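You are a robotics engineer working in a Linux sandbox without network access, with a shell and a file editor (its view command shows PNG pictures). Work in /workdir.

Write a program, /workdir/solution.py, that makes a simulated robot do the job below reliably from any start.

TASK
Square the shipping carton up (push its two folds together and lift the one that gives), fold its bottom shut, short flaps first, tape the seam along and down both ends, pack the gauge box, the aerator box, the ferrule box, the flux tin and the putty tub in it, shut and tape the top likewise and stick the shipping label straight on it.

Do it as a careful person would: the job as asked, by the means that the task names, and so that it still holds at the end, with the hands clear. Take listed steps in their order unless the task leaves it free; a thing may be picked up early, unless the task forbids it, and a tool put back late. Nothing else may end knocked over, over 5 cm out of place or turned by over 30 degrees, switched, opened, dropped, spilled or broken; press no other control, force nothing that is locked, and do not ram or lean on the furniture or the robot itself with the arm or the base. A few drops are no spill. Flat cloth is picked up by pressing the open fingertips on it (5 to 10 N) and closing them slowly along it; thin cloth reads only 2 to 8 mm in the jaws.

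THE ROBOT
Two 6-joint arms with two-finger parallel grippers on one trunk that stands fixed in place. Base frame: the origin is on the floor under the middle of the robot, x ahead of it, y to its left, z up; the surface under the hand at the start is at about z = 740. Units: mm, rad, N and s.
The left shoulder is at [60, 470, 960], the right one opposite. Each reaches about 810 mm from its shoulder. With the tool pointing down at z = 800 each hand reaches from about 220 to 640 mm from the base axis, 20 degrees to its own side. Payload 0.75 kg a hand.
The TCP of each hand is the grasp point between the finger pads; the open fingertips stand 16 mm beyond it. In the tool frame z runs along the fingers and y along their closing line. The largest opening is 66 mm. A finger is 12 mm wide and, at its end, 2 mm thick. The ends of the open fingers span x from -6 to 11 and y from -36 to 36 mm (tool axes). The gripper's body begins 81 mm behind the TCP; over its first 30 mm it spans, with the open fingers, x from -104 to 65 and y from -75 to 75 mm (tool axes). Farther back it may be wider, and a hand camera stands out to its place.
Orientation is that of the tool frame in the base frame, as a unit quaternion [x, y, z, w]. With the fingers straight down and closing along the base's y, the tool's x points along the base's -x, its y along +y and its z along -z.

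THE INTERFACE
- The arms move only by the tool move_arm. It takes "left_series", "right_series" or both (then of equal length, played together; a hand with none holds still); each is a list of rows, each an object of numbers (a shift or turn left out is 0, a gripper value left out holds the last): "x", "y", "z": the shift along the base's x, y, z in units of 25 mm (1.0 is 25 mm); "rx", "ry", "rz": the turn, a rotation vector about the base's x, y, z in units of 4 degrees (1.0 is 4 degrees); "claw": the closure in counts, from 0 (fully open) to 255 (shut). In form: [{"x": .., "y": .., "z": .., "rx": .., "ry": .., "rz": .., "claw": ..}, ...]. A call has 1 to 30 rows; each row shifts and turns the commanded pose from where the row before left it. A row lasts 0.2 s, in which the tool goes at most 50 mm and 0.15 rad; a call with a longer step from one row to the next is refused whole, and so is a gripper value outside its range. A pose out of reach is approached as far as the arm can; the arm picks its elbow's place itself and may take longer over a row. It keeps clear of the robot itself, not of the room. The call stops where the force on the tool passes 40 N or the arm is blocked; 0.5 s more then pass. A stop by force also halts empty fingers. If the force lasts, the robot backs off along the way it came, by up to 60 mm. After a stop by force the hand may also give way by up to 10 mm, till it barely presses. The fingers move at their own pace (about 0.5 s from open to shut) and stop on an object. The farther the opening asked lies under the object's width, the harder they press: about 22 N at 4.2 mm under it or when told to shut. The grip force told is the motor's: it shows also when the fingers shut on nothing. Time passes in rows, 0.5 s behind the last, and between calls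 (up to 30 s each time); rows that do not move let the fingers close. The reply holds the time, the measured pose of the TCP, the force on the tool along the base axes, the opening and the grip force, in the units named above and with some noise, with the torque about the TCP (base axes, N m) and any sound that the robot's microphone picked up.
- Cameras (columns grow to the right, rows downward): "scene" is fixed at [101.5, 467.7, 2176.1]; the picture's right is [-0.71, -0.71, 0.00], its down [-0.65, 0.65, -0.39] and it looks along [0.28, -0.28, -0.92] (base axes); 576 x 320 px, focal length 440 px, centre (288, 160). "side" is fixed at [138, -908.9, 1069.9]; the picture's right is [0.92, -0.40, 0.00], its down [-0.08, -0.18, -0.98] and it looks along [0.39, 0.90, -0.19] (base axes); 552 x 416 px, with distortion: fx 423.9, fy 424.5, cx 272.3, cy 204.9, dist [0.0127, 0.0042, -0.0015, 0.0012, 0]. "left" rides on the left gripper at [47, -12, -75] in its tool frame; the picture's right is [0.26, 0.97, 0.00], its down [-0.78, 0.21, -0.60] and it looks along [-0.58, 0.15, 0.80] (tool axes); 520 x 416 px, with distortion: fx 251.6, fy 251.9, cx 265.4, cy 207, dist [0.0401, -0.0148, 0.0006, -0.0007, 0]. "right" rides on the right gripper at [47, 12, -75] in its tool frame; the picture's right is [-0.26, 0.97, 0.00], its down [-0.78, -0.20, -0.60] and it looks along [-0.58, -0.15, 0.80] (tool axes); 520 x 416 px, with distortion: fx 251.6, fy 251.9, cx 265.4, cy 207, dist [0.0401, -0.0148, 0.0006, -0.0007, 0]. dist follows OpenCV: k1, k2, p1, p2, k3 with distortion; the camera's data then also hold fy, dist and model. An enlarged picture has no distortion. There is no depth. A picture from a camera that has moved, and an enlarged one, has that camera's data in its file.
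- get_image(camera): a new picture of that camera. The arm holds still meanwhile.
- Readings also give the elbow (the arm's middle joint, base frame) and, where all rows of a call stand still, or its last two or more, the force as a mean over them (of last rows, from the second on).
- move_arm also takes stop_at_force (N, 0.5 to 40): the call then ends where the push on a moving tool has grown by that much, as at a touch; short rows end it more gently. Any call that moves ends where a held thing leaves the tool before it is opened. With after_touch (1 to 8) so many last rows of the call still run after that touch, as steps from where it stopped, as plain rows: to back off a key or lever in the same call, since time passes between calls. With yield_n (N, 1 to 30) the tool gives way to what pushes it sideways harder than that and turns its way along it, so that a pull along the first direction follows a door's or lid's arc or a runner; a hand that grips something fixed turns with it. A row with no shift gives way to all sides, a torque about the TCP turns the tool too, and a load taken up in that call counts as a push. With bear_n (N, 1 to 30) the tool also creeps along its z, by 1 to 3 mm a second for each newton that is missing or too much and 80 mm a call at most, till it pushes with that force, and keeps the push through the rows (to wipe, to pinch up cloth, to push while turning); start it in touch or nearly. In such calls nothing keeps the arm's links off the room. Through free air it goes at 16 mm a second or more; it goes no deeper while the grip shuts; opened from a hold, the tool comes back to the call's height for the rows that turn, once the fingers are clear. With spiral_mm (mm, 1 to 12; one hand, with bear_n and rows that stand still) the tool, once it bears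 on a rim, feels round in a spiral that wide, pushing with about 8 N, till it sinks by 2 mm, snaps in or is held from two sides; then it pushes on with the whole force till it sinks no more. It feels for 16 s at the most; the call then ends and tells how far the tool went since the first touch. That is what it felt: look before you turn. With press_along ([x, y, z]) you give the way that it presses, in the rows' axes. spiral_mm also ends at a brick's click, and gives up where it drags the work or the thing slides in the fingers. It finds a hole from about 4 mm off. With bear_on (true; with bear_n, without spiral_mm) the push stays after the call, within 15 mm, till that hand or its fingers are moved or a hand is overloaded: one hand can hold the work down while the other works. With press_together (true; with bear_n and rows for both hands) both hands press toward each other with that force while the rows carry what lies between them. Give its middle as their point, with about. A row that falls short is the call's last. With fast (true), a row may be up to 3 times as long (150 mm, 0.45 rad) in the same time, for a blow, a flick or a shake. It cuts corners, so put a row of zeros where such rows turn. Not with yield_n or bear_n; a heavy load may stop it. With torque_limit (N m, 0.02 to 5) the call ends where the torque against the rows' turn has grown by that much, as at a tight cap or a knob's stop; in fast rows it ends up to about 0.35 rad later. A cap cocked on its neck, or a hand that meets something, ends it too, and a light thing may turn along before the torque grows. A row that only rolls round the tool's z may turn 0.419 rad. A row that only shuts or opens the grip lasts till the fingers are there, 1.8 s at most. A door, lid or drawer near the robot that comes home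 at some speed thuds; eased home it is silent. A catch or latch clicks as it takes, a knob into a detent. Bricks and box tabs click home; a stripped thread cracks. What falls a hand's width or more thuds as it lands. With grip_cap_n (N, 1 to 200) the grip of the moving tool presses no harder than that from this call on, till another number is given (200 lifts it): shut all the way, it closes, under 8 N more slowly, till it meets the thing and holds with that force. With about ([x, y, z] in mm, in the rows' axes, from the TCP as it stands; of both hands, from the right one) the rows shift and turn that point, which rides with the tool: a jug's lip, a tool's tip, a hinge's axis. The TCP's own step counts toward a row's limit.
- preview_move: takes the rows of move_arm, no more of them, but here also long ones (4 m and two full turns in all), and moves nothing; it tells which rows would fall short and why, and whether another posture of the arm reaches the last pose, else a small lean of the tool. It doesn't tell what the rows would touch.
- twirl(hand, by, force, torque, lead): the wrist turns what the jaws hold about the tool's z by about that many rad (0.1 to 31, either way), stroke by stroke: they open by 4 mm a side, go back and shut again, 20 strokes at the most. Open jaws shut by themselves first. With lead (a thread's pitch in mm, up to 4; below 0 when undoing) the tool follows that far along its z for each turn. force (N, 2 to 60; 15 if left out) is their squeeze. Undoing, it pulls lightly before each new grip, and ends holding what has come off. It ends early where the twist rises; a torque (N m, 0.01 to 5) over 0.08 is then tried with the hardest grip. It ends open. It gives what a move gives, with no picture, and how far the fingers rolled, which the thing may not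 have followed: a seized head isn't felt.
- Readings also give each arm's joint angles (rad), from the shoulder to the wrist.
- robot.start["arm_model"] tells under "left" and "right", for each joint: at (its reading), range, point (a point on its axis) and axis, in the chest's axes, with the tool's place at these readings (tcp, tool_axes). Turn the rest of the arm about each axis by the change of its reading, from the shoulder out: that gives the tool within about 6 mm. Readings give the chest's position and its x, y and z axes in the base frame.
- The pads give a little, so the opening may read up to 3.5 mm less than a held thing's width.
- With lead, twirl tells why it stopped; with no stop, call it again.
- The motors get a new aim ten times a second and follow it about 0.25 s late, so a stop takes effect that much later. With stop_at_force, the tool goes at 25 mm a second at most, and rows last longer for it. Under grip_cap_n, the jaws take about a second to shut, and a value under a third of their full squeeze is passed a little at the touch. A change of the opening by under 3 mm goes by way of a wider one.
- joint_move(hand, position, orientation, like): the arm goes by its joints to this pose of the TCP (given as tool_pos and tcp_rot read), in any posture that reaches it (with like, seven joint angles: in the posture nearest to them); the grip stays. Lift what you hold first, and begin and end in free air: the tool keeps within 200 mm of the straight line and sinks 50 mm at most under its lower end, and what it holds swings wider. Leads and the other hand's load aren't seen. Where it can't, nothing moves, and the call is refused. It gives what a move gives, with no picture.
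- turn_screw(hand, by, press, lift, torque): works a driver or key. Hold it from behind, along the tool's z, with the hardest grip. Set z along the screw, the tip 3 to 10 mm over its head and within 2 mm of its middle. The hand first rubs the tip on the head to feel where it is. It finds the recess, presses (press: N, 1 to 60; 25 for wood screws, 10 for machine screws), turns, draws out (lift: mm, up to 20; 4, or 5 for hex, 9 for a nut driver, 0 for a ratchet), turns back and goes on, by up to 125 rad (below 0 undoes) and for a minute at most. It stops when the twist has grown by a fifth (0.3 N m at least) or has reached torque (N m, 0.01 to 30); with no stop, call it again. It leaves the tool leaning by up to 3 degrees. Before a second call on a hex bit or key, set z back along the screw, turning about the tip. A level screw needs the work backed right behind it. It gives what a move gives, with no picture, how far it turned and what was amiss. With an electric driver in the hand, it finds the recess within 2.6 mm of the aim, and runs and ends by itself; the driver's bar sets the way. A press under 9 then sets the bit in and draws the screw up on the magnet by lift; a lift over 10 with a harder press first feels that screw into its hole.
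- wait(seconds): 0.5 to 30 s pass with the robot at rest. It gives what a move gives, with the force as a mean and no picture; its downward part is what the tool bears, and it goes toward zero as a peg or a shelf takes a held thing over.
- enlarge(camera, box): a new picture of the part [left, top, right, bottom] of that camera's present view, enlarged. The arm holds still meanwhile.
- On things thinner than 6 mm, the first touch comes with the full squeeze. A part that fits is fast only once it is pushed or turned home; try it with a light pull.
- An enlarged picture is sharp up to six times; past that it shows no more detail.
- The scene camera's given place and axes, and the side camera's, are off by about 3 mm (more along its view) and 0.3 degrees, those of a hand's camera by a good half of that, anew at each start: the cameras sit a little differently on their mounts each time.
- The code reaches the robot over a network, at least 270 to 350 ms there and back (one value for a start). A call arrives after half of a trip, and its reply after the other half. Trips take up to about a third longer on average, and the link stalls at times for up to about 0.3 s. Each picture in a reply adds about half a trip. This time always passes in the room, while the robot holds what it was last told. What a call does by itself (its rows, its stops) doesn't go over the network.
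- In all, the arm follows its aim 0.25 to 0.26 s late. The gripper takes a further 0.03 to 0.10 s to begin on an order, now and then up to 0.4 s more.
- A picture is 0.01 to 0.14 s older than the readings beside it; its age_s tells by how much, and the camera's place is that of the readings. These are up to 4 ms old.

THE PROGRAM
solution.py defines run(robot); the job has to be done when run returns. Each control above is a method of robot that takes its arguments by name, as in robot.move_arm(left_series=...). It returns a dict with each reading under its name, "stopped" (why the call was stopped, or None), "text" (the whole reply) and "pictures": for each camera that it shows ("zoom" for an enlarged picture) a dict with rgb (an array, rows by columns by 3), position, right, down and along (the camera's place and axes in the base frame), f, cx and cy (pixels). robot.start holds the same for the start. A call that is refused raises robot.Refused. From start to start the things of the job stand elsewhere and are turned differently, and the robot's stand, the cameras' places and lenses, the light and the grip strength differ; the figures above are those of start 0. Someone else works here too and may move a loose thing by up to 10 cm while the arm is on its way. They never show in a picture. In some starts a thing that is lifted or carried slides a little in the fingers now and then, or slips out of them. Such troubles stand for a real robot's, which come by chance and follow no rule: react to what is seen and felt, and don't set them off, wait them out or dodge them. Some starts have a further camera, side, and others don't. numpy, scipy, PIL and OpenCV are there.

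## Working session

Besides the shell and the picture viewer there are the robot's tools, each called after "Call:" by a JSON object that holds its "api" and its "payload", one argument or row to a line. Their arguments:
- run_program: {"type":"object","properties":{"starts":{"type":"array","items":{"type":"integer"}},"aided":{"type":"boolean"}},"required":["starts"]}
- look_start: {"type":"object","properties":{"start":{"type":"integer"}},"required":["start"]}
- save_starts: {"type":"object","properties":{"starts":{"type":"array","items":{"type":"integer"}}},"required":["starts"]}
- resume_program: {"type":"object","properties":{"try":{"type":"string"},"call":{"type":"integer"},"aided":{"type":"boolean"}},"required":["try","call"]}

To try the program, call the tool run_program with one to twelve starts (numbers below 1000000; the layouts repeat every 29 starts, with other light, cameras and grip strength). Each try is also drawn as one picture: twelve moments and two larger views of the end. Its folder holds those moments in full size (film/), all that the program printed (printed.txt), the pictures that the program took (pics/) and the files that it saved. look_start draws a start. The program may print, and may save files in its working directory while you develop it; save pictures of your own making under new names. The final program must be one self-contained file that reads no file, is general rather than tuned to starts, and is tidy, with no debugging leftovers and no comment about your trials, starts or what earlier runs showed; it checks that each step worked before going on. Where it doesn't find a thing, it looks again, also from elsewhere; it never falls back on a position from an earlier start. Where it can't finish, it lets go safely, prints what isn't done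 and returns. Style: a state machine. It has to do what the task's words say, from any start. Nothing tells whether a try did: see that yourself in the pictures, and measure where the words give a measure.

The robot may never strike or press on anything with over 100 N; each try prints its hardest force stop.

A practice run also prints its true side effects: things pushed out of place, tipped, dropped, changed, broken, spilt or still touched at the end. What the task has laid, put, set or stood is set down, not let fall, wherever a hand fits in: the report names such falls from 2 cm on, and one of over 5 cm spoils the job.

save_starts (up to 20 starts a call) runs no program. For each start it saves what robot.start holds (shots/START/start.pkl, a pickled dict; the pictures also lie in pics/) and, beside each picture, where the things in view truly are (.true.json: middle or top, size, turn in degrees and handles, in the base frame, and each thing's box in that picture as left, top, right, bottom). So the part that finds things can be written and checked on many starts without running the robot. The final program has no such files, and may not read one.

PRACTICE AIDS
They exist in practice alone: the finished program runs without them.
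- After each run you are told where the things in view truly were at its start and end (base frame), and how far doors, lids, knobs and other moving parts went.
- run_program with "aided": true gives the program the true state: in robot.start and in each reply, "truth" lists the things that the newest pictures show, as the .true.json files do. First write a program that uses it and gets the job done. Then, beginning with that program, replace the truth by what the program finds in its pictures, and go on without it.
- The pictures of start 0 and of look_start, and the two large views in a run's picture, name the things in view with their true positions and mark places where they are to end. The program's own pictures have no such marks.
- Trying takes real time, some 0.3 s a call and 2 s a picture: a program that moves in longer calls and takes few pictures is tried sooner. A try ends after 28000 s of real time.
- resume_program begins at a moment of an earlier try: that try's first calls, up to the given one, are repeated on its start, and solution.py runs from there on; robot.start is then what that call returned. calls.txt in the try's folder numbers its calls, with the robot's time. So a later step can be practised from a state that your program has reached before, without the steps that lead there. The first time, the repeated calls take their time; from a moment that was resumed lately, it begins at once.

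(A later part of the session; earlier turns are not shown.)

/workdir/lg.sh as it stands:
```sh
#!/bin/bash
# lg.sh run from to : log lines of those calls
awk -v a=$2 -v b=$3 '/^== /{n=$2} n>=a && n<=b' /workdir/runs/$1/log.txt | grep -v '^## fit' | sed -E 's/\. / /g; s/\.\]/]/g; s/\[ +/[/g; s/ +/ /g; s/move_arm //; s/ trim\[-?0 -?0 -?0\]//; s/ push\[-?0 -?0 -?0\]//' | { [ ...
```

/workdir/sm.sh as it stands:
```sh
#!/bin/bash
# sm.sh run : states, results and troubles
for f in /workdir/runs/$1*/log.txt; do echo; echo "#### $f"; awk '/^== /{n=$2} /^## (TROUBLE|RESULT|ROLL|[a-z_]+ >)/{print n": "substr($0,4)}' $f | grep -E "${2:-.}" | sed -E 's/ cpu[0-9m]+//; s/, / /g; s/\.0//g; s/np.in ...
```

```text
truly, at the end (base frame, mm): shipping carton middle [365.0, -166.0, 792.0], turned 153.0 degrees; gauge box middle [385.0, -40.0, 765.0], turned -117.0 degrees; shipping carton inside top [405.0, -89.0, 748.0], turned 153.0 degrees; aerator box middle [445.0, -67.0, 761.0], turned 62.0 degrees; ferrule box middle [413.0, -130.0, 760.0], turned -117.0 degrees; flux tin middle [383.0, -40.0, 795.0], turned 70.0 degrees; putty tub middle [349.0, -110.0, 766.0], turned 9.0 degrees; shipping label middle [384.0, -122.0, 845.0], turned -117.0 degrees; red tape gun middle [448.0, -488.0, 769.0], turned 10.0 degrees; shipping carton front top flap middle [385.0, -128.0, 843.0], turned to 90.2 degrees (shut 90.0, open 0.0); shipping carton right top flap middle [333.0, -51.0, 839.0], turned to 89.9 degrees (shut 90.0, open 0.0); shipping carton front bottom flap middle [385.0, -128.0, 742.0], turned to 90.0 degrees (shut 90.0, open 0.0); shipping carton left top flap middle [472.0, -126.0, 834.0], turned to 96.9 degrees (shut 90.0, open 0.0); shipping carton right wall middle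 [295.0, -32.0, 792.0], turned to 88.4 degrees (shut 90.0, open 0.0); shipping carton back top flap middle [421.0, -48.0, 843.0], turned to 90.1 degrees (shut 90.0, open 0.0); shipping carton left wall middle [511.0, -144.0, 792.0], turned to 88.4 degrees (shut 90.0, open 0.0)
truly, parts that move: shipping carton left bottom flap turns from 90 (shut) to 0 (open) degrees: 0 at the start, -19.1 to 155.7 on the way, 89.7 at the end; shipping carton front bottom flap turns from 90 (shut) to 0 (open) degrees: 0 at the start, -2.2 to 90.4 on the way, 90 at the end; shipping carton left wall turns from 90 (shut) to 0 (open) degrees: 2 at the start, 2 to 135 on the way, 88.4 at the end; shipping carton back bottom flap turns from 90 (shut) to 0 (open) degrees: 0 at the start, -2.6 to 90.6 on the way, 90 at the end; shipping carton left top flap turns from 90 (shut) to 0 (open) degrees: 0 at the start, 0 to 158.8 on the way, 96.9 at the end; shipping carton front top flap turns from 90 (shut) to 0 (open) degrees: 0 at the start, -105.8 to 90.5 on the way, 90.2 at the end; shipping carton back wall turns from 90 (shut) to 0 (open) degrees: 178 at the start, 45 to 178 on the way, 91.6 at the end; shipping carton right bottom flap turns from 90 (shut) to 0 (open) degrees: -0 at the start, -12.5 to 161.4 on the way, 89.7 at the end

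start 140: the program ran to its end; ended at 1904 s after 815 calls; force stops 0; side effects: none; picture: runs/068_start140/film.png
truly, at the start (base frame, mm): gauge box middle [338.0, 273.0, 758.0], turned -63.0 degrees; shipping carton inside top [430.0, -115.0, 828.0], turned -90.0 degrees; aerator box middle [615.0, 56.0, 755.0], turned -94.0 degrees; ferrule box middle [587.0, 252.0, 754.0], turned -86.0 degrees; flux tin middle [400.0, 158.0, 752.0], turned -120.0 degrees; putty tub middle [670.0, 161.0, 759.0], turned 61.0 degrees; shipping label middle [695.0, -475.0, 815.0], turned -90.0 degrees; shipping carton back bottom flap middle [381.0, -285.0, 752.0], turned to 0.0 degrees (shut 90.0, open 0.0); shipping carton front bottom flap middle [381.0, -115.0, 742.0], turned to 0.0 degrees (shut 90.0, open 0.0); shipping carton left bottom flap middle [385.0, -80.0, 749.0], turned to 0.0 degrees (shut 90.0, open 0.0); shipping carton right bottom flap middle [385.0, -320.0, 745.0], turned to -0.0 degrees (shut 90.0, open 0.0); shipping carton back wall middle [475.0, -285.0, 752.0], turned to 178.0 degrees (shut 90.0, open 0.0); shipping carton left wall middle [475.0, -80.0, 749.0], turned to 2.0 degrees (shut 90.0, open 0.0); shipping carton right wall middle [475.0, -320.0, 745.0], turned to 2.0 degrees (shut 90.0, open 0.0); shipping carton back top flap middle [569.0, -285.0, 752.0], turned to 0.0 degrees (shut 90.0, open 0.0); shipping carton front top flap middle [569.0, -115.0, 742.0], turned to 0.0 degrees (shut 90.0, open 0.0)
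truly, at the end (base frame, mm): shipping carton middle [360.0, -169.0, 792.0], turned 153.0 degrees; gauge box middle [379.0, -43.0, 765.0], turned 63.0 degrees; shipping carton inside top [399.0, -92.0, 748.0], turned 153.0 degrees; aerator box middle [441.0, -67.0, 761.0], turned 64.0 degrees; ferrule box middle [410.0, -129.0, 760.0], turned 64.0 degrees; flux tin middle [380.0, -43.0, 795.0], turned -112.0 degrees; putty tub middle [351.0, -115.0, 766.0], turned 176.0 degrees; shipping label middle [381.0, -126.0, 845.0], turned -117.0 degrees; shipping carton front top flap middle [379.0, -130.0, 843.0], turned to 90.2 degrees (shut 90.0, open 0.0); shipping carton right top flap middle [328.0, -55.0, 839.0], turned to 89.9 degrees (shut 90.0, open 0.0); shipping carton left top flap middle [468.0, -127.0, 835.0], turned to 95.2 degrees (shut 90.0, open 0.0); shipping carton front bottom flap middle [379.0, -130.0, 742.0], turned to 90.0 degrees (shut 90.0, open 0.0); red tape gun middle [495.0, -590.0, 769.0], turned 10.0 degrees; shipping carton right wall middle [289.0, -36.0, 792.0], turned to 89.4 degrees (shut 90.0, open 0.0); shipping carton back top flap middle [417.0, -52.0, 843.0], turned to 90.1 degrees (shut 90.0, open 0.0); shipping carton left wall middle [507.0, -146.0, 792.0], turned to 89.4 degrees (shut 90.0, open 0.0)
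truly, parts that move: shipping carton back bottom flap turns from 90 (shut) to 0 (open) degrees: 0 at the start, -25.1 to 90.6 on the way, 90 at the end; shipping carton front bottom flap turns from 90 (shut) to 0 (open) degrees: 0 at the start, -43.8 to 90.5 on the way, 90 at the end; shipping carton left bottom flap turns from 90 (shut) to 0 (open) degrees: 0 at the start, -18 to 157 on the way, 89.7 at the end; shipping carton right bottom flap turns from 90 (shut) to 0 (open) degrees: -0 at the start, -15 to 160 on the way, 89.7 at the end; shipping carton back wall turns from 90 (shut) to 0 (open) degrees: 178 at the start, 45 to 178 on the way, 90.6 at the end; shipping carton left wall turns from 90 (shut) to 0 (open) degrees: 2 at the start, 2 to 135 on the way, 89.4 at the end; shipping carton right wall turns from 90 (shut) to 0 (open) degrees: 2 at the start, 2 to 103.3 on the way, 89.4 at the end; shipping carton back top flap turns from 90 (shut) to 0 (open) degrees: 0 at the start, -102.7 to 90.3 on the way, 90.1 at the end
square: the carton does not open
pack: a move was cut short: stopped in row 5 (left hand): the held thing left the tool; the commanded pose is now the

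start 141: the program ran to its end; ended at 1687 s after 677 calls; force stops 0; side effects: none; picture: runs/068_start141/film.png
truly, at the start (base frame, mm): shipping carton middle [449.0, -13.0, 742.0], turned -91.0 degrees; gauge box middle [314.0, 259.0, 758.0], turned 46.0 degrees; shipping carton inside top [404.0, -12.0, 828.0], turned -91.0 degrees; aerator box middle [427.0, 408.0, 755.0], turned -29.0 degrees; ferrule box middle [492.0, 221.0, 754.0], turned -43.0 degrees; flux tin middle [511.0, 402.0, 752.0], turned 11.0 degrees; putty tub middle [589.0, 272.0, 759.0], turned 51.0 degrees; shipping label middle [678.0, -401.0, 815.0], turned -65.0 degrees; shipping carton back bottom flap middle [351.0, -180.0, 752.0], turned to 0.0 degrees (shut 90.0, open 0.0); shipping carton front bottom flap middle [355.0, -11.0, 742.0], turned to 0.0 degrees (shut 90.0, open 0.0); shipping carton left bottom flap middle [360.0, 24.0, 749.0], turned to 0.0 degrees (shut 90.0, open 0.0); shipping carton left wall middle [450.0, 22.0, 749.0], turned to 2.0 degrees (shut 90.0, open 0.0); shipping carton right bottom flap middle [354.0, -216.0, 745.0], turned to -0.0 degrees (shut 90.0, open 0.0); shipping carton back wall middle [445.0, -183.0, 752.0], turned to 178.0 degrees (shut 90.0, open 0.0); shipping carton left top flap middle [540.0, 20.0, 749.0], turned to 0.0 degrees (shut 90.0, open 0.0); shipping carton front top flap middle [543.0, -15.0, 742.0], turned to 0.0 degrees (shut 90.0, open 0.0)
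truly, at the end (base frame, mm): shipping carton middle [361.0, -174.0, 792.0], turned 153.0 degrees; gauge box middle [380.0, -46.0, 765.0], turned 62.0 degrees; aerator box middle [442.0, -74.0, 761.0], turned -116.0 degrees; ferrule box middle [409.0, -137.0, 760.0], turned -116.0 degrees; flux tin middle [381.0, -48.0, 795.0], turned 43.0 degrees; putty tub middle [346.0, -115.0, 766.0], turned -67.0 degrees; shipping label middle [380.0, -124.0, 845.0], turned -121.0 degrees; shipping carton front top flap middle [381.0, -136.0, 843.0], turned to 90.2 degrees (shut 90.0, open 0.0); red tape gun middle [448.0, -491.0, 769.0], turned 11.0 degrees; shipping carton right top flap middle [330.0, -59.0, 839.0], turned to 89.9 degrees (shut 90.0, open 0.0); shipping carton left top flap middle [469.0, -133.0, 835.0], turned to 95.5 degrees (shut 90.0, open 0.0); shipping carton front bottom flap middle [381.0, -136.0, 742.0], turned to 90.0 degrees (shut 90.0, open 0.0); shipping carton right wall middle [291.0, -40.0, 792.0], turned to 88.5 degrees (shut 90.0, open 0.0); shipping carton back top flap middle [417.0, -56.0, 843.0], turned to 90.1 degrees (shut 90.0, open 0.0); shipping carton left wall middle [508.0, -151.0, 792.0], turned to 88.5 degrees (shut 90.0, open 0.0); shipping carton left bottom flap middle [469.0, -133.0, 745.0], turned to 89.7 degrees (shut 90.0, open 0.0)
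truly, parts that move: shipping carton back bottom flap turns from 90 (shut) to 0 (open) degrees: 0 at the start, -1.6 to 90.5 on the way, 90 at the end; shipping carton front bottom flap turns from 90 (shut) to 0 (open) degrees: 0 at the start, -1.5 to 90.5 on the way, 90 at the end; shipping carton left bottom flap turns from 90 (shut) to 0 (open) degrees: 0 at the start, -18.4 to 155.4 on the way, 89.7 at the end; shipping carton left wall turns from 90 (shut) to 0 (open) degrees: 2 at the start, 2 to 135 on the way, 88.5 at the end; shipping carton right bottom flap turns from 90 (shut) to 0 (open) degrees: -0 at the start, -13.8 to 157 on the way, 89.7 at the end; shipping carton back wall turns from 90 (shut) to 0 (open) degrees: 178 at the start, 45 to 178 on the way, 91.5 at the end; shipping carton left top flap turns from 90 (shut) to 0 (open) degrees: 0 at the start, 0 to 156.7 on the way, 95.5 at the end; shipping carton front top flap turns from 90 (shut) to 0 (open) degrees: 0 at the start, -99.6 to 90.5 on the way, 90.2 at the end
lay_label: the carton is no longer where it was

start 142: the program ran to its end; ended at 2304 s after 965 calls; force stops 0; side effects: none; picture: runs/068_start142/film.png
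truly, at the start (base frame, mm): shipping carton middle [443.0, 22.0, 742.0], turned -84.0 degrees; gauge box middle [318.0, 185.0, 758.0], turned 18.0 degrees; shipping carton inside top [399.0, 17.0, 828.0], turned -84.0 degrees; aerator box middle [291.0, 348.0, 755.0], turned 81.0 degrees; ferrule box middle [480.0, 402.0, 754.0], turned 40.0 degrees; flux tin middle [379.0, 347.0, 752.0], turned -10.0 degrees; putty tub middle [464.0, 222.0, 759.0], turned 106.0 degrees; shipping label middle [661.0, -348.0, 815.0], turned -95.0 degrees; shipping carton back bottom flap middle [368.0, -157.0, 752.0], turned to 0.0 degrees (shut 90.0, open 0.0); shipping carton front bottom flap middle [350.0, 12.0, 742.0], turned to 0.0 degrees (shut 90.0, open 0.0); shipping carton left bottom flap middle [350.0, 47.0, 749.0], turned to 0.0 degrees (shut 90.0, open 0.0); shipping carton right bottom flap middle [375.0, -192.0, 745.0], turned to -0.0 degrees (shut 90.0, open 0.0); shipping carton back wall middle [461.0, -147.0, 752.0], turned to 178.0 degrees (shut 90.0, open 0.0); shipping carton left wall middle [440.0, 57.0, 749.0], turned to 2.0 degrees (shut 90.0, open 0.0); shipping carton right wall middle [465.0, -183.0, 745.0], turned to 2.0 degrees (shut 90.0, open 0.0); shipping carton back top flap middle [554.0, -138.0, 752.0], turned to 0.0 degrees (shut 90.0, open 0.0)
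truly, at the end (base frame, mm): shipping carton middle [354.0, -181.0, 792.0], turned 152.0 degrees; gauge box middle [373.0, -57.0, 765.0], turned -118.0 degrees; shipping carton inside top [395.0, -105.0, 748.0], turned 152.0 degrees; aerator box middle [436.0, -81.0, 761.0], turned 64.0 degrees; ferrule box middle [399.0, -150.0, 760.0], turned -116.0 degrees; flux tin middle [373.0, -56.0, 795.0], turned 52.0 degrees; putty tub middle [336.0, -129.0, 766.0], turned -16.0 degrees; shipping label middle [376.0, -134.0, 845.0], turned -117.0 degrees; shipping carton front top flap middle [375.0, -143.0, 843.0], turned to 90.2 degrees (shut 90.0, open 0.0); red tape gun middle [441.0, -492.0, 769.0], turned 11.0 degrees; shipping carton right top flap middle [324.0, -65.0, 839.0], turned to 90.0 degrees (shut 90.0, open 0.0); shipping carton left top flap middle [462.0, -142.0, 835.0], turned to 95.2 degrees (shut 90.0, open 0.0); shipping carton front bottom flap middle [375.0, -143.0, 742.0], turned to 90.0 degrees (shut 90.0, open 0.0); shipping carton back top flap middle [411.0, -63.0, 843.0], turned to 90.1 degrees (shut 90.0, open 0.0); shipping carton right wall middle [285.0, -46.0, 792.0], turned to 88.0 degrees (shut 90.0, open 0.0); shipping carton left wall middle [500.0, -160.0, 792.0], turned to 88.0 degrees (shut 90.0, open 0.0)
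truly, parts that move: shipping carton back bottom flap turns from 90 (shut) to 0 (open) degrees: 0 at the start, -1.5 to 90.5 on the way, 90 at the end; shipping carton front bottom flap turns from 90 (shut) to 0 (open) degrees: 0 at the start, -1.5 to 90.4 on the way, 90 at the end; shipping carton left bottom flap turns from 90 (shut) to 0 (open) degrees: 0 at the start, -17.3 to 158.3 on the way, 89.7 at the end; shipping carton right bottom flap turns from 90 (shut) to 0 (open) degrees: -0 at the start, -14.8 to 160.5 on the way, 89.7 at the end; shipping carton back wall turns from 90 (shut) to 0 (open) degrees: 178 at the start, 45 to 178 on the way, 92 at the end; shipping carton left wall turns from 90 (shut) to 0 (open) degrees: 2 at the start, 2 to 135 on the way, 88 at the end; shipping carton right wall turns from 90 (shut) to 0 (open) degrees: 2 at the start, 2 to 135 on the way, 88 at the end; shipping carton back top flap turns from 90 (shut) to 0 (open) degrees: 0 at the start, -100.9 to 90.3 on the way, 90.1 at the end
Not done: taping its bottom
Not done: taping its top

start 118: the program ran to its end; ended at 1661 s after 703 calls; force stops 0; side effects: none; picture: runs/068_start118/film.png
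truly, at the start (base frame, mm): gauge box middle [388.0, 145.0, 758.0], turned 128.0 degrees; shipping carton inside top [392.0, -131.0, 828.0], turned -66.0 degrees; aerator box middle [390.0, 324.0, 755.0], turned 160.0 degrees; ferrule box middle [617.0, 134.0, 754.0], turned -163.0 degrees; flux tin middle [497.0, 313.0, 752.0], turned -87.0 degrees; putty tub middle [528.0, 186.0, 759.0], turned -20.0 degrees; shipping label middle [685.0, -446.0, 815.0], turned -101.0 degrees; shipping carton back bottom flap middle [417.0, -306.0, 752.0], turned to 0.0 degrees (shut 90.0, open 0.0); shipping carton back wall middle [502.0, -267.0, 752.0], turned to 178.0 degrees (shut 90.0, open 0.0); shipping carton right bottom flap middle [435.0, -336.0, 745.0], turned to -0.0 degrees (shut 90.0, open 0.0); shipping carton front bottom flap middle [347.0, -151.0, 742.0], turned to 0.0 degrees (shut 90.0, open 0.0); shipping carton left bottom flap middle [336.0, -117.0, 749.0], turned to 0.0 degrees (shut 90.0, open 0.0); shipping carton right wall middle [517.0, -299.0, 745.0], turned to 2.0 degrees (shut 90.0, open 0.0); shipping carton left wall middle [418.0, -80.0, 749.0], turned to 2.0 degrees (shut 90.0, open 0.0); shipping carton back top flap middle [588.0, -228.0, 752.0], turned to 0.0 degrees (shut 90.0, open 0.0); shipping carton right top flap middle [599.0, -262.0, 745.0], turned to -0.0 degrees (shut 90.0, open 0.0)
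truly, at the end (base frame, mm): shipping carton middle [355.0, -177.0, 792.0], turned 152.0 degrees; shipping carton inside top [396.0, -101.0, 748.0], turned 152.0 degrees; shipping label middle [378.0, -132.0, 845.0], turned -118.0 degrees; shipping carton front top flap middle [376.0, -139.0, 843.0], turned to 90.2 degrees (shut 90.0, open 0.0); red tape gun middle [448.0, -540.0, 769.0], turned 11.0 degrees; shipping carton right top flap middle [325.0, -61.0, 839.0], turned to 89.9 degrees (shut 90.0, open 0.0); shipping carton left top flap middle [463.0, -138.0, 835.0], turned to 95.4 degrees (shut 90.0, open 0.0); shipping carton right wall middle [286.0, -42.0, 792.0], turned to 88.0 degrees (shut 90.0, open 0.0); shipping carton back top flap middle [412.0, -59.0, 843.0], turned to 90.2 degrees (shut 90.0, open 0.0); shipping carton left wall middle [501.0, -157.0, 792.0], turned to 88.0 degrees (shut 90.0, open 0.0)
truly, parts that move: shipping carton back bottom flap turns from 90 (shut) to 0 (open) degrees: 0 at the start, -1.9 to 90.5 on the way, 90 at the end; shipping carton back wall turns from 90 (shut) to 0 (open) degrees: 178 at the start, 45 to 178 on the way, 92 at the end; shipping carton right bottom flap turns from 90 (shut) to 0 (open) degrees: -0 at the start, -12.8 to 158.6 on the way, 89.8 at the end; shipping carton front bottom flap turns from 90 (shut) to 0 (open) degrees: 0 at the start, -1.4 to 90.4 on the way, 90 at the end; shipping carton left bottom flap turns from 90 (shut) to 0 (open) degrees: 0 at the start, -18.4 to 159.3 on the way, 89.7 at the end; shipping carton right wall turns from 90 (shut) to 0 (open) degrees: 2 at the start, 2 to 135 on the way, 88 at the end; shipping carton left wall turns from 90 (shut) to 0 (open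) degrees: 2 at the start, 2 to 135 on the way, 88 at the end; shipping carton back top flap turns from 90 (shut) to 0 (open) degrees: 0 at the start, -103.3 to 90.3 on the way, 90.2 at the end
pack: the fingers missed the ferrule box

start 119: the program ran to its end; ended at 1650 s after 693 calls; force stops 0; side effects: none; picture: runs/068_start119/film.png
truly, at the start (base frame, mm): shipping carton middle [452.0, 60.0, 742.0], turned -105.0 degrees; gauge box middle [454.0, 269.0, 758.0], turned -134.0 degrees; shipping carton inside top [409.0, 72.0, 828.0], turned -105.0 degrees; aerator box middle [305.0, 434.0, 755.0], turned 174.0 degrees; ferrule box middle [653.0, 153.0, 754.0], turned 51.0 degrees; flux tin middle [407.0, 416.0, 752.0], turned 152.0 degrees; putty tub middle [514.0, 388.0, 759.0], turned 75.0 degrees; shipping label middle [682.0, -294.0, 815.0], turned -99.0 degrees; shipping carton back bottom flap middle [318.0, -80.0, 752.0], turned to 0.0 degrees (shut 90.0, open 0.0); shipping carton back wall middle [409.0, -104.0, 752.0], turned to 178.0 degrees (shut 90.0, open 0.0); shipping carton front bottom flap middle [361.0, 84.0, 742.0], turned to 0.0 degrees (shut 90.0, open 0.0); shipping carton back top flap middle [500.0, -128.0, 752.0], turned to 0.0 degrees (shut 90.0, open 0.0); shipping carton left bottom flap middle [374.0, 117.0, 749.0], turned to 0.0 degrees (shut 90.0, open 0.0); shipping carton left wall middle [461.0, 94.0, 749.0], turned to 2.0 degrees (shut 90.0, open 0.0); shipping carton front top flap middle [543.0, 37.0, 742.0], turned to 0.0 degrees (shut 90.0, open 0.0); shipping carton left top flap middle [548.0, 72.0, 749.0], turned to 0.0 degrees (shut 90.0, open 0.0)
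truly, at the end (base frame, mm): shipping carton middle [355.0, -173.0, 792.0], turned 152.0 degrees; gauge box middle [377.0, -47.0, 765.0], turned 61.0 degrees; aerator box middle [438.0, -73.0, 761.0], turned 62.0 degrees; ferrule box middle [402.0, -140.0, 760.0], turned 62.0 degrees; flux tin middle [375.0, -50.0, 795.0], turned -176.0 degrees; putty tub middle [348.0, -119.0, 765.0], turned -73.0 degrees; shipping label middle [377.0, -133.0, 845.0], turned -118.0 degrees; shipping carton front top flap middle [375.0, -136.0, 843.0], turned to 90.2 degrees (shut 90.0, open 0.0); red tape gun middle [443.0, -382.0, 769.0], turned 18.0 degrees; shipping carton right top flap middle [325.0, -57.0, 839.0], turned to 89.9 degrees (shut 90.0, open 0.0); shipping carton left top flap middle [463.0, -134.0, 837.0], turned to 93.3 degrees (shut 90.0, open 0.0); shipping carton front bottom flap middle [375.0, -136.0, 742.0], turned to 90.0 degrees (shut 90.0, open 0.0); shipping carton right wall middle [287.0, -38.0, 792.0], turned to 88.2 degrees (shut 90.0, open 0.0); shipping carton back top flap middle [413.0, -56.0, 843.0], turned to 90.1 degrees (shut 90.0, open 0.0); shipping carton left wall middle [501.0, -154.0, 792.0], turned to 88.2 degrees (shut 90.0, open 0.0); shipping carton right bottom flap middle [325.0, -57.0, 745.0], turned to 89.7 degrees (shut 90.0, open 0.0)
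truly, parts that move: shipping carton back bottom flap turns from 90 (shut) to 0 (open) degrees: 0 at the start, -1.6 to 90.4 on the way, 90 at the end; shipping carton back wall turns from 90 (shut) to 0 (open) degrees: 178 at the start, 45 to 178 on the way, 91.8 at the end; shipping carton front bottom flap turns from 90 (shut) to 0 (open) degrees: 0 at the start, -1.4 to 90.4 on the way, 90 at the end; shipping carton back top flap turns from 90 (shut) to 0 (open) degrees: 0 at the start, -102 to 90.3 on the way, 90.1 at the end; shipping carton left bottom flap turns from 90 (shut) to 0 (open) degrees: 0 at the start, -18.4 to 154.5 on the way, 89.7 at the end; shipping carton left wall turns from 90 (shut) to 0 (open) degrees: 2 at the start, 2 to 135 on the way, 88.2 at the end; shipping carton front top flap turns from 90 (shut) to 0 (open) degrees: 0 at the start, -103.2 to 90.4 on the way, 90.2 at the end; shipping carton left top flap turns from 90 (shut) to 0 (open) degrees: 0 at the start, 0 to 158.6 on the way, 93.3 at the end
clear: a move was cut short: stopped in row 5 (left hand): the held thing left the tool; the commanded pose is now the

start 123: the program ran to its end; ended at 1594 s after 654 calls; force stops 0; side effects: none; picture: runs/068_start123/film.png
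truly, at the start (base frame, mm): shipping carton middle [475.0, 35.0, 742.0], turned -90.0 degrees; gauge box middle [387.0, 424.0, 758.0], turned 47.0 degrees; shipping carton inside top [430.0, 35.0, 828.0], turned -90.0 degrees; aerator box middle [664.0, 185.0, 755.0], turned -111.0 degrees; ferrule box middle [496.0, 188.0, 754.0], turned 176.0 degrees; flux tin middle [501.0, 453.0, 752.0], turned 144.0 degrees; putty tub middle [329.0, 314.0, 759.0], turned 79.0 degrees; shipping label middle [695.0, -325.0, 815.0], turned -90.0 degrees; shipping carton back bottom flap middle [381.0, -135.0, 752.0], turned to 0.0 degrees (shut 90.0, open 0.0); shipping carton front bottom flap middle [381.0, 35.0, 742.0], turned to 0.0 degrees (shut 90.0, open 0.0); shipping carton left bottom flap middle [385.0, 70.0, 749.0], turned to 0.0 degrees (shut 90.0, open 0.0); shipping carton right bottom flap middle [385.0, -170.0, 745.0], turned to -0.0 degrees (shut 90.0, open 0.0); shipping carton back wall middle [475.0, -135.0, 752.0], turned to 178.0 degrees (shut 90.0, open 0.0); shipping carton left wall middle [475.0, 70.0, 749.0], turned to 2.0 degrees (shut 90.0, open 0.0); shipping carton right wall middle [475.0, -170.0, 745.0], turned to 2.0 degrees (shut 90.0, open 0.0); shipping carton back top flap middle [569.0, -135.0, 752.0], turned to 0.0 degrees (shut 90.0, open 0.0)
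truly, at the end (base frame, mm): shipping carton middle [362.0, -174.0, 792.0], turned 152.0 degrees; gauge box middle [381.0, -46.0, 765.0], turned 62.0 degrees; shipping carton inside top [403.0, -98.0, 748.0], turned 152.0 degrees; aerator box middle [442.0, -72.0, 761.0], turned -117.0 degrees; ferrule box middle [408.0, -135.0, 760.0], turned -116.0 degrees; flux tin middle [381.0, -45.0, 795.0], turned 176.0 degrees; putty tub middle [343.0, -115.0, 766.0], turned -40.0 degrees; shipping label middle [380.0, -129.0, 845.0], turned -118.0 degrees; shipping carton front top flap middle [382.0, -136.0, 843.0], turned to 90.2 degrees (shut 90.0, open 0.0); red tape gun middle [490.0, -431.0, 769.0], turned 18.0 degrees; shipping carton right top flap middle [331.0, -58.0, 839.0], turned to 89.9 degrees (shut 90.0, open 0.0); shipping carton left top flap middle [469.0, -135.0, 835.0], turned to 94.9 degrees (shut 90.0, open 0.0); shipping carton front bottom flap middle [382.0, -136.0, 742.0], turned to 90.0 degrees (shut 90.0, open 0.0); shipping carton right wall middle [293.0, -39.0, 792.0], turned to 87.8 degrees (shut 90.0, open 0.0); shipping carton back top flap middle [418.0, -56.0, 843.0], turned to 90.1 degrees (shut 90.0, open 0.0); shipping carton left wall middle [508.0, -154.0, 792.0], turned to 87.8 degrees (shut 90.0, open 0.0)
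truly, parts that move: shipping carton back bottom flap turns from 90 (shut) to 0 (open) degrees: 0 at the start, -3.6 to 90.5 on the way, 90 at the end; shipping carton front bottom flap turns from 90 (shut) to 0 (open) degrees: 0 at the start, -2.9 to 90.5 on the way, 90 at the end; shipping carton left bottom flap turns from 90 (shut) to 0 (open) degrees: 0 at the start, -19.2 to 160.6 on the way, 89.7 at the end; shipping carton right bottom flap turns from 90 (shut) to 0 (open) degrees: -0 at the start, -15.1 to 161 on the way, 89.7 at the end; shipping carton back wall turns from 90 (shut) to 0 (open) degrees: 178 at the start, 45 to 178 on the way, 92.2 at the end; shipping carton left wall turns from 90 (shut) to 0 (open) degrees: 2 at the start, 2 to 135 on the way, 87.8 at the end; shipping carton right wall turns from 90 (shut) to 0 (open) degrees: 2 at the start, 2 to 135 on the way, 87.8 at the end; shipping carton back top flap turns from 90 (shut) to 0 (open) degrees: 0 at the start, -104.3 to 90.3 on the way, 90.1 at the end
```

```bash
cd /workdir; ./sm.sh 068 'TROUBLE|RESULT (catch|inspect|askew)' 150 | grep -v '^$' | uniq -f1 | cut -c1-170
```

```text
#### /workdir/runs/068_start114/log.txt
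163: RESULT catch False 
184: RESULT catch True 
377: RESULT inspect ((1) [(40) (40)]) 
695: RESULT askew -0.3283289257715367 {'name': 'shipping label' 'centre': [378 -137 845] 'size': [76 114 0] 'yaw': -118 'tilt': 0 'foot_top_z': [844 8
#### /workdir/runs/068_start115/log.txt
144: RESULT catch False 
151: RESULT catch True 
392: RESULT inspect ((1) [(40) (40)]) 
684: TROUBLE lay_label the carton is no longer where it was bb=90 bt=90 fb=90 ft=90 lb=90 lt=95 lw=88 rb=90 rt=90 [[356 -179 792] 152 90]
713: RESULT askew -4.821903596998709 {'name': 'shipping label' 'centre': [377 -123 845] 'size': [76 114 0] 'yaw': -123 'tilt': 0 'foot_top_z': [845 84
#### /workdir/runs/068_start118/log.txt
146: RESULT catch False 
152: RESULT catch True 
346: RESULT inspect ((1) [(40) (40)]) 
474: TROUBLE pack the fingers missed the ferrule box bb=90 bt=-59 fb=90 ft=-60 lb=90 lw=88 rb=90 [[393 -41 792] -180 90]
659: RESULT inspect ((1) [(40) (40)]) 
703: RESULT askew 0.27477424848898835 {'name': 'shipping label' 'centre': [378 -132 845] 'size': [76 114 0] 'yaw': -118 'tilt': 0 'foot_top_z': [844 8
#### /workdir/runs/068_start119/log.txt
105: TROUBLE clear a move was cut short: stopped in row 5 (left hand): the held thing left the tool; the commanded pose is now the lw=2 [[452 60 742] 
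177: RESULT catch False 
184: RESULT catch True 
376: RESULT inspect ((1) [(40) (40)]) 
693: RESULT askew 027118525112996394 {'name': 'shipping label' 'centre': [377 -133 845] 'size': [76 114 0] 'yaw': -118 'tilt': 0 'foot_top_z': [844 84
#### /workdir/runs/068_start122/log.txt
100: TROUBLE clear the fingers missed the ferrule box lw=2 [[425 85 742] -90 0]
117: TROUBLE clear no hand can get at the ferrule box lw=2 [[425 85 742] -90 0]
#### /workdir/runs/068_start123/log.txt
139: RESULT catch False 
145: RESULT catch True 
334: RESULT inspect ((1) [(40) (40)]) 
654: RESULT askew 0.3431130612057842 {'name': 'shipping label' 'centre': [380 -129 845] 'size': [76 114 0] 'yaw': -118 'tilt': 0 'foot_top_z': [844 84
#### /workdir/runs/068_start133/log.txt
134: RESULT catch False 
140: RESULT catch True 
382: RESULT inspect ((1) [(40) (40)]) 
468: TROUBLE pack the fingers missed the ferrule box bb=90 bt=-58 fb=90 ft=-58 lb=90 lw=89 rb=90 [[407 -36 792] -180 90]
674: RESULT inspect ((1) [(40) (40)]) 
720: RESULT askew 0.13319164863731459 {'name': 'shipping label' 'centre': [389 -134 845] 'size': [76 114 0] 'yaw': -117 'tilt': 0 'foot_top_z': [844 8
#### /workdir/runs/068_start134/log.txt
178: RESULT catch False 
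184: RESULT catch True 
202: TROUBLE square the carton does not open lw=12 [[486 14 742] -90 0]
217: TROUBLE square a move was cut short: stopped in row 3 (right hand): the force on the tool passed its limit at 40 N (the reading lw=72 [[494 37 74
417: RESULT inspect ((1) [(40) (40)]) 
515: TROUBLE pack the ferrule box does not keep its place bb=90 bt=-57 fb=90 ft=-60 lb=90 lw=88 rb=90 [[395 -31 792] -179 90]
#### /workdir/runs/068_start136/log.txt
163: RESULT catch True 
353: RESULT inspect ((1) [(40) (40)]) 
669: RESULT askew -0.1233801607536833 {'name': 'shipping label' 'centre': [384 -122 845] 'size': [76 114 0] 'yaw': -117 'tilt': 0 'foot_top_z': [844 8
#### /workdir/runs/068_start140/log.txt
153: RESULT catch False 
171: TROUBLE square the carton does not open lw=2 [[476 -102 742] -90 0]
192: RESULT catch False 
198: RESULT catch True 
437: RESULT inspect ((1) [(40) (40)]) 
529: TROUBLE pack a move was cut short: stopped in row 5 (left hand): the held thing left the tool; the commanded pose is now the bb=90 bt=-59 fb=90 f
767: RESULT inspect ((1) [(40) (40)]) 
815: RESULT askew 0.2846895472309683 {'name': 'shipping label' 'centre': [381 -126 845] 'size': [76 114 0] 'yaw': -117 'tilt': 0 'foot_top_z': [844 84
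#### /workdir/runs/068_start141/log.txt
153: RESULT catch True 
348: RESULT inspect ((1) [(40) (40)]) 
647: TROUBLE lay_label the carton is no longer where it was bb=90 bt=90 fb=90 ft=90 lb=90 lt=96 lw=88 rb=90 rt=90 [[362 -174 792] 153 90]
677: RESULT askew -3.4805175781702005 {'name': 'shipping label' 'centre': [380 -124 845] 'size': [76 114 0] 'yaw': -121 'tilt': 0 'foot_top_z': [845 8
#### /workdir/runs/068_start142/log.txt
148: RESULT catch False 
154: RESULT catch True 
347: RESULT inspect ((1) [(40) (8)]) 
771: RESULT inspect ((1) [(40) (0)]) 
965: RESULT askew 0.6390824181019497 {'name': 'shipping label' 'centre': [376 -134 845] 'size': [76 114 0] 'yaw': -117 'tilt': 0 'foot_top_z': [845 84
```

```bash
cd /workdir && cat fin/g_items.py
```

```text
# ---------------------------------------------------------------- the five items

PACKING_PLACE = Frame(vec(390, 50, TABLE), 0)
FLOOR = TABLE + 2 * BOARD
# Where each item goes in the carton (along, across, height of its foot); the hand's body has to fit between the flaps.
SLOTS = {'gauge box': (-40, 33, 0), 'aerator box': (30, 38, 0), 'ferrule box': (30, -33, 0),
         'putty tub': (-40, -42, 0), 'flux tin': (-40, 33, 36)}
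Grasp = namedtuple('Grasp', 'R cost')   # the hand's orientation in the item's axes


class Packing:
    """Sets the items aside, where the left hand reaches them from straight above, and later into the carton."""

    PADS = vec(2, 0, 8)
    LEEWAY = 14   # of the jaws' opening on an item, which may lie askew in them
    REACH = 578   # of the left hand pointing down, from its shoulder

    def __init__(self, rig, eye):
        self.rig, self.eye = rig, eye
        self.foot = dict.fromkeys(ITEMS, TABLE)   # the height that each item stands at
        self.extent = None                        # the least x and the most y at which the table is known to bear an item
        self.verge = 285                          # the y from which on an item is out of the way; less if room is short
        self.holding, self.packed = {}, []
        self.failed = []                          # items with the grasps that missed them

    def place(self, name):
        return self.eye.things[name].frame(self.foot[name])

    def item(self, name):
        """An item as it lies now."""
        item, lie = ITEMS[name], round(self.eye.things[name].x[3])
        return Item(item.colour, item.size[list(LIES[lie])], item.round and not lie)

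    def take_down(self, name, at, tumbled=False):
        thing = self.eye.things[name]
        self.foot[name] = at.origin[2]
        thing.become(lying_item(ITEMS[name], at.origin[2]), (*at.origin[:2], at.yaw, thing.x[3]), thing.spread)
        if tumbled:
            thing.spread, thing.turns = (10, 10, 8, 0.01), range(0, 180, 10)
            thing.others = [(lie,) for lie in range(len(LIES) - ITEMS[name].round)]
        self.eye.enter_up(name)

    def hand(self, name, at, R, back=0, up=0, gap=None):
        R = rot(Z, at.yaw) @ R
        return touch(at.at(0, 0, self.item(name).size[2] - 8 + up) - back * R[:, 2], R, self.PADS, gap=gap)

    def grasps(self, name, slanting):
        """The hand straight above an item; or also tilted, rolled and askew, to reach farther."""
        item = self.item(name)
        tilts = (0, 15, -15, 30, -30, 42, -42, 52, -52) if slanting else (0,)
        rolls = (0, 14, -14, 26, -26) if slanting and not item.round else (0,)
        skews = (0, 15, -15) if slanting and not item.round and item.size[1] < 50 else (0,)
        found = []
        for yaw, tilt, roll, skew in itertools.product(range(0, 360, 30 if item.round else 180), tilts, rolls, skews):
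            R = rot(Z, yaw + skew) @ rot(X, roll) @ rot(Y, tilt) @ aim(-Z, x=X)
            misses = sum(other == name and angle(R, tried) < 5 for other, tried in self.failed)
            found.append(Grasp(R, abs(tilt) / 600 + abs(skew) / 200 + abs(roll) / 150 + 0.1 * max(misses - 1, 0)))
        return sorted(found, key=lambda grasp: grasp.cost)

    def approach(self, name, at, R):
        gap = min(OPEN, self.item(name).size[1] + 22)
        return [self.hand(name, at, R, 40, 60, gap), self.hand(name, at, R, 15, 25, gap), self.hand(name, at, R, gap=gap)]

    def choose(self, h, name, slanting):
        """The mark of the best grasp, above zero if it can be done, and that grasp."""
        best = -9, -9, None
        for R, cost in self.grasps(name, slanting):
            if best[0] > 0.12 - cost / 3:
                break
            mark = self.rig.rate(h, self.approach(name, self.place(name), R), (name, 'table'), 4)[0]
            best = max(best, (min(mark, 0.12) - cost / 3 - (mark < 0), mark, R), key=lambda entry: entry[0])
        return best[1:]

    def pick(self, h, name, slanting):
        """Lifts an item; tells whether the hand could get at it."""
        rig, eye = self.rig, self.eye
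        for attempt in range(4):
            eye.find(name)
            expected, (mark, R) = self.place(name), self.choose(h, name, slanting)
            if mark < -0.05:
                return False
            rig.enter(h, self.approach(name, expected, R))
            rig.settle(h, rounds=1)
            rig.wait(0.5)
            if (eye.glance(name, h, 25) or attempt == 2) and self.place(name).apart(expected, 40) < 15:
                break
        else:
            raise Trouble(f'the {name} does not keep its place')
        _, over, down = self.approach(name, self.place(name), R)
        rig.go(h, over, step=20)
        rig.settle(h)
        rig.go(h, down, step=8, still=1)
        rig.settle(h, rounds=1)
        if rig.arm[h].miss()[2] < -10 or not rig.clasp(h, self.item(name).size[1], self.LEEWAY):
            self.failed.append((name, R))
            rig.grip({h: OPEN})
            rig.go(h, shifted(down, 90 * Z)._replace(gap=None))
            raise Trouble(f'the fingers missed the {name}')
        at, size = self.place(name), self.item(name).size
        if not self.item(name).round:
            R = aim(R[:, 2] * (1, 0, 1), y=Y * R[1, 1])   # the jaws line a box up
        self.holding[h] = name, R
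        rig.room.pop(name, None)
        reach = size[0] / 2 - size[2] / 2
        centres = [(self.PADS + vec(k * reach, 0, 8 - size[2] / 2) @ R) for k in (-1, 0, 1)]
        rig.arm[h].held, rig.arm[h].weight = (np.column_stack([centres, [max(size[1:]) / 2] * 3]),), 1.0
        rig.go(h, shifted(down, 70 * Z)._replace(gap=None), step=15)
        self.check(h)
        return True

    def has(self, h):
        """Whether a hand holds an item; one that has slipped out is written off."""
        if h in self.holding and not self.rig.holds(h, self.item(self.holding[h][0]).size[1], self.LEEWAY):
            name = self.holding.pop(h)[0]
            self.rig.arm[h].let_go()
            self.take_down(name, Frame(level(self.rig.arm[h].pose().p, TABLE), 0), tumbled=True)
        return h in self.holding

    def check(self, h):
        name = self.holding[h][0]
        if not self.has(h):
            raise Trouble(f'the {name} has slipped out of the fingers')

    def put(self, h, at, *way):
        """Sets the held item down at a place, by way of some poses, and goes back that way."""
        rig, (name, R) = self.rig, self.holding[h]
        rig.go(h, *way, self.hand(name, at, R, up=22), step=15)
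        rig.settle(h)
        self.check(h)
        rig.go(h, self.hand(name, at, R, up=0.5), step=6, still=2)
        rig.grip({h: min(OPEN, self.item(name).size[1] + 9)})
        del self.holding[h]
        rig.arm[h].let_go()
        self.take_down(name, at)
        rig.go(h, self.hand(name, at, R, 10, 25), *way[::-1], step=20, must=False)

    def handy(self, p, spare=0):
        """Whether a place is under the left hand and, till the carton stands, off the ground that it needs."""
        aside = p[1] >= min(self.verge, 825 - p[0]) + spare or not self.flat()
        return aside and norm((p - shoulder(LEFT))[:2]) <= self.REACH - spare

    def flat(self):
        return self.eye.things['carton'].shape is lying_carton

    def spots(self, name):
        """Free and handy places for an item, the best first."""
        near, left = self.extent
        size, boxes = self.item(name).size, self.rig.obstacles((name, 'table', 'trunk'))
        outline = CIRCLE[::2] if self.item(name).round else np.array([[i, j, 0] for i in (-1, -0.5, 0, 0.5, 1) for j in (-1, 0, 1)])
        found = []
        for x, y, yaw in itertools.product(np.arange(near, 640, 8), np.arange(max(left, 292), 190, -12), (90, 0)):
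            at = Frame(vec(x, y, TABLE), yaw)
            if self.handy(at.origin, 6):
                points = at.at(0, 0, 3) + (outline * size * (0.5, 0.5, 0)) @ rot(Z, yaw).T
                room = min(distance(points, box).min() for box in boxes)
                found.append((min(room, 22) - 0.03 * x + 0.03 * min(y, 360) - 3 * (yaw == 0), room, at))
        return [at for _, room, at in sorted(found, key=lambda entry: -entry[0]) if room > 4]

    def relays(self, h):
        """Places on the flat carton, from which the left hand can take an item anew."""
        carton, best = self.eye.things['carton'].frame(), vec(390, 20 if h == RIGHT else 150, TABLE)
        on = [Frame(carton.at(i, j, 13), yaw) for i in range(-70, 200, 30) for j in (-60, -20, 20) for yaw in (50, 0, 90)]
        return sorted(on, key=lambda at: norm(at.origin - best))

    def lay_down(self, h):
        """Puts what a hand holds at a handy place; else on the flat carton, or back where it was."""
        rig, (name, R) = self.rig, self.holding[h]
        spots = (self.spots(name) if h == LEFT else []) + (self.relays(h) if self.flat() and self.foot[name] == TABLE else [])
        held, rig.arm[h].held = rig.arm[h].held, ()
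        turned = (Frame(at.origin, at.yaw + turn) for at in spots for turn in range(0, 360, 45 if self.item(name).round else 180))
        plans = ((at, [self.hand(name, at, R, up=up, gap=self.item(name).size[1] + 9) for up in (70, 0)]) for at in turned)
        at = next((at for at, plan in plans if rig.rate(h, plan, ('table',), 4)[0] > 0.02), self.place(name))
        rig.arm[h].held = held
        high = self.hand(name, at, R, up=75)
        rig.travel(h, rig.rate(h, [high, self.hand(name, at, R)])[1])
        self.put(h, at, high)
        if h == RIGHT:
            self.eye.rest(RIGHT)

    def empty_hands(self):
        for h in SIDES:
            if self.has(h):
                self.lay_down(h)

    def fetch(self, name):
        """Brings an item to a handy place; the right hand passes on what is out of the left's reach."""
        if not self.pick(LEFT, name, True):
            if not self.flat() or not self.pick(RIGHT, name, True):
                raise Trouble(f'no hand can get at the {name}')
            self.lay_down(RIGHT)
            if not self.pick(LEFT, name, True):
                raise Trouble(f'the left hand cannot get at the {name}')
        self.lay_down(LEFT)

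    def clear(self, lane):
        """Moves aside the items that are in the carton's way or in a hand's lane, and the far ones that there is room for."""
        self.empty_hands()
        places = np.array([self.eye.find(name).origin for name in ITEMS])
        self.extent = self.extent or (min(places[:, 0].min(), STANDING_PLACE.origin[0] - 40), places[:, 1].max() + 30)
        self.rig.room['lane'] = [lane]
        far = lambda name: self.place(name).origin[0] > 600
        for _ in range(3 * len(ITEMS)):
            astray = [name for name in ITEMS if not self.handy(self.place(name).origin) or self.foot[name] > TABLE
                      or distance(self.eye.things[name].points(), lane).min() < 0]
            astray = [name for name in astray if not far(name) or self.spots(name)]
            if not astray:
                break
            name = min(astray, key=lambda name: (far(name), norm(self.place(name).origin - shoulder(LEFT))))
            if self.spots(name):
                self.fetch(name)
            else:
                self.verge = max(self.verge - 30, 195)
        del self.rig.room['lane']
        if astray:
            raise Trouble('the items do not stay where they are put')

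    def next_item(self):
        """The one in the hand, else one that the hand gets at from straight above; the one that goes on top comes last."""
        if self.has(LEFT) and self.holding[LEFT][1][2, 2] < -0.99:
            return self.holding[LEFT][0]
        self.empty_hands()
        left = [name for name in SLOTS if name not in self.packed]
        return next((name for name in left[:-1] if self.choose(LEFT, name, False)[0] > 0), left[0])

    def inside(self, name):
        """Whether an item has fallen into the carton: it is seen there, or it fell there and is seen nowhere else."""
        within = lambda: np.all(np.abs(self.eye.things['carton'].frame().of(self.place(name).origin)[:2]) < (END, SIDE))
        if within():
            self.eye.rest(*SIDES)
            self.eye.glance(name, SCENE, 380, True)
        return within()

    def pack(self, name):
        rig, (i, j, z) = self.rig, SLOTS[name]
        if z:   # on the lower of the two items that it has room on
            under = min(('gauge box', 'putty tub'), key=lambda other: self.item(other).size[2])
            i, j, z = *SLOTS[under][:2], self.item(under).size[2]
        if not self.has(LEFT):
            if self.inside(name):
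                self.packed.append(name)
                rig.room.pop(name, None)
                return
            if not self.pick(LEFT, name, False):
                self.fetch(name)
                return
        carton = self.eye.find('carton')
        R = self.holding[LEFT][1]
        yaw = carton.yaw + math.copysign(90, j) - bearing(R[:, 0])
        at = Frame(carton.at(i, j, FLOOR - TABLE + z), yaw)
        way = [self.hand(name, Frame(carton.at(*over), yaw), R) for over in
               ((min(0.4 * i, 0) - 5, max(0.6 * j, -5) + 5, 205), (0.8 * i, 0.8 * j, FLOOR - TABLE + z + 48))]
        rig.enter(LEFT, way + [self.hand(name, at, R)])
        self.check(LEFT)
        self.eye.confirm()
        rig.settle(LEFT, rounds=1)
        self.put(LEFT, at, *way)
        self.packed.append(name)
        rig.room.pop(name)
```

```bash
cd /workdir && for f in runs/068_start*/log.txt; do echo "$f $(grep -E '^## (SPAN|RESULT catch)' $f | sed -E 's/## SPAN //; s/## RESULT catch //' | tr '\n' ';')"; done; ./lg.sh 068_start123 128 148
```

```text
runs/068_start114/log.txt 407.8 61;406.7 61;406.9 61;False ;407.8 55;406.5 55;406.8 55;False ;407.8 49;406.3 49;406.9 49;False ;407.8 59;407.4 59;391.6 59;True ;
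runs/068_start115/log.txt 404.6 61;403.9 61;403.6 61;False ;404.5 55;403.7 55;386.0 55;True ;
runs/068_start118/log.txt 406.7 61;406.5 61;406.1 61;False ;407.0 55;406.5 55;389.4 55;True ;
runs/068_start119/log.txt 406.7 61;405.9 61;406.5 61;False ;406.6 55;405.9 55;390.0 55;True ;
runs/068_start122/log.txt 
runs/068_start123/log.txt 407.2 61;406.9 61;406.9 61;False ;407.6 55;408.2 55;390.4 55;True ;
runs/068_start133/log.txt 405.8 61;404.6 61;404.4 61;False ;406.0 55;404.8 55;387.7 55;True ;
runs/068_start134/log.txt 404.8 61;403.7 61;404.2 61;False ;405.0 55;404.0 55;386.3 55;True ;
runs/068_start136/log.txt 408.8 61;407.8 61;390.2 61;True ;
runs/068_start140/log.txt 416.8 61;404.2 61;False ;421.1 65;404.6 65;False ;428.2 59;388.5 59;False ;432.9 63;393.1 63;False ;405.0 67;404.2 67;404.2 67;False ;405.1 61;404.4 61;387.8 61;True ;
runs/068_start141/log.txt 406.2 61;405.4 61;389.3 61;True ;
runs/068_start142/log.txt 407.8 61;406.4 61;406.8 61;False ;407.9 55;406.7 55;390.2 55;True ;

128 2 l t270.9 | l p[478 165 758] miss[-4 0 -1] r1 trim[-2 -1 -1] F[4 -1 1] w0.0
129 7 l t273.2 | l p[473 166 741] miss[1 -2 1] r0 trim[-2 -1 -1] F[-8 12 22] push[-0 -5 -14] w0.0
130 5 r t275.0 | r p[471 -272 744] miss[-2 -0 -2] r1 F[-2 -1 12] push[0 0 -5] w65.1
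131 1 r t276.1 | r p[470 -272 744] miss[-2 -0 -2] r0 trim[0 0 2] F[-3 -1 -1] push[0 0 2] w66.1
132 8 r t278.5 | r p[467 -247 744] miss[2 -5 -2] r0 trim[0 0 2] F[-10 -10 5] push[0 5 -0] w65.7
133 3 r t280.0 | r p[467 -247 744] miss[2 -0 -2] r0 trim[0 0 2] F[-10 -11 7] push[0 5 -0] w65.5 |## SPAN 407.2 61
134 7 r t282.2 | r p[470 -253 746] miss[-1 1 -3] r0 trim[0 0 2] F[1 0 7] push[0 0 -2] w66.1
135 5 r t284.1 | r p[470 -252 746] miss[-1 6 -3] r1 trim[0 0 2] F[-10 -13 9] push[0 6 -0] w65.5
136 13 r t287.5 | r p[469 -249 766] miss[0 2 2] r1 trim[0 0 2] F[4 -10 -6] push[0 8 -0] w66.0
137 4 r t289.2 | r p[468 -245 768] miss[0 -1 -1] r2 trim[0 0 2] F[4 -14 -5] push[0 14 -0] w66.0 |## SPAN 406.9 61
138 14 r t292.9 | r p[476 -234 836] miss[-7 18 2] r1 trim[0 0 2] F[-3 -20 -1] push[0 9 -2] w66.0 |## SPAN 406.9 61
139 18 r t297.3 | r p[470 -255 745] miss[-1 -2 -3] r0 trim[0 0 2] F[-4 -2 1] w66.0 |## RESULT catch False 
140 6 r t299.4 | r p[471 -252 744] miss[-2 5 -2] r1 trim[0 0 2] F[-9 -14 5] push[0 5 -0] w65.8 |## SPAN 407.6 55
141 9 r t302.0 | r p[471 -256 747] miss[-3 0 -4] r1 trim[0 0 2] F[1 0 8] push[0 0 -2] w66.1
142 5 r t303.8 | r p[472 -253 747] miss[-3 2 -4] r1 trim[0 0 2] F[-4 -10 6] push[0 6 -0] w66.1
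143 13 r t307.3 | r p[466 -249 767] miss[3 -2 1] r1 trim[0 0 2] F[4 -8 -6] push[0 8 -0] w66.1
144 4 r t308.9 | r p[463 -243 769] miss[6 -8 -1] r2 trim[0 0 2] F[1 -13 -3] push[0 14 -0] w66.1 |## SPAN 408.2 55
145 14 r t312.6 | r p[468 -213 840] miss[2 -8 -2] r1 trim[0 0 2] F[1 -9 -2] push[0 9 -2] w66.1 |## SPAN 390.4 55 |## RESULT catch True 
146 16 r t316.6 | r p[470 -106 911] miss[2 -9 -4] r1 trim[0 0 2] F[-6 -9 3] push[0 5 -3] w66.1
147 wait t327.6
148 16 rl t331.6 | l p[480 169 742] miss[-6 -5 0] r1 trim[-2 -1 -1] F[1 3 7] push[-0 -0 -4] w0.0 | r p[471 -233 804] miss[-1 2 -1] r1 trim[0 0 2] F[1 -0 3] w66.1
```

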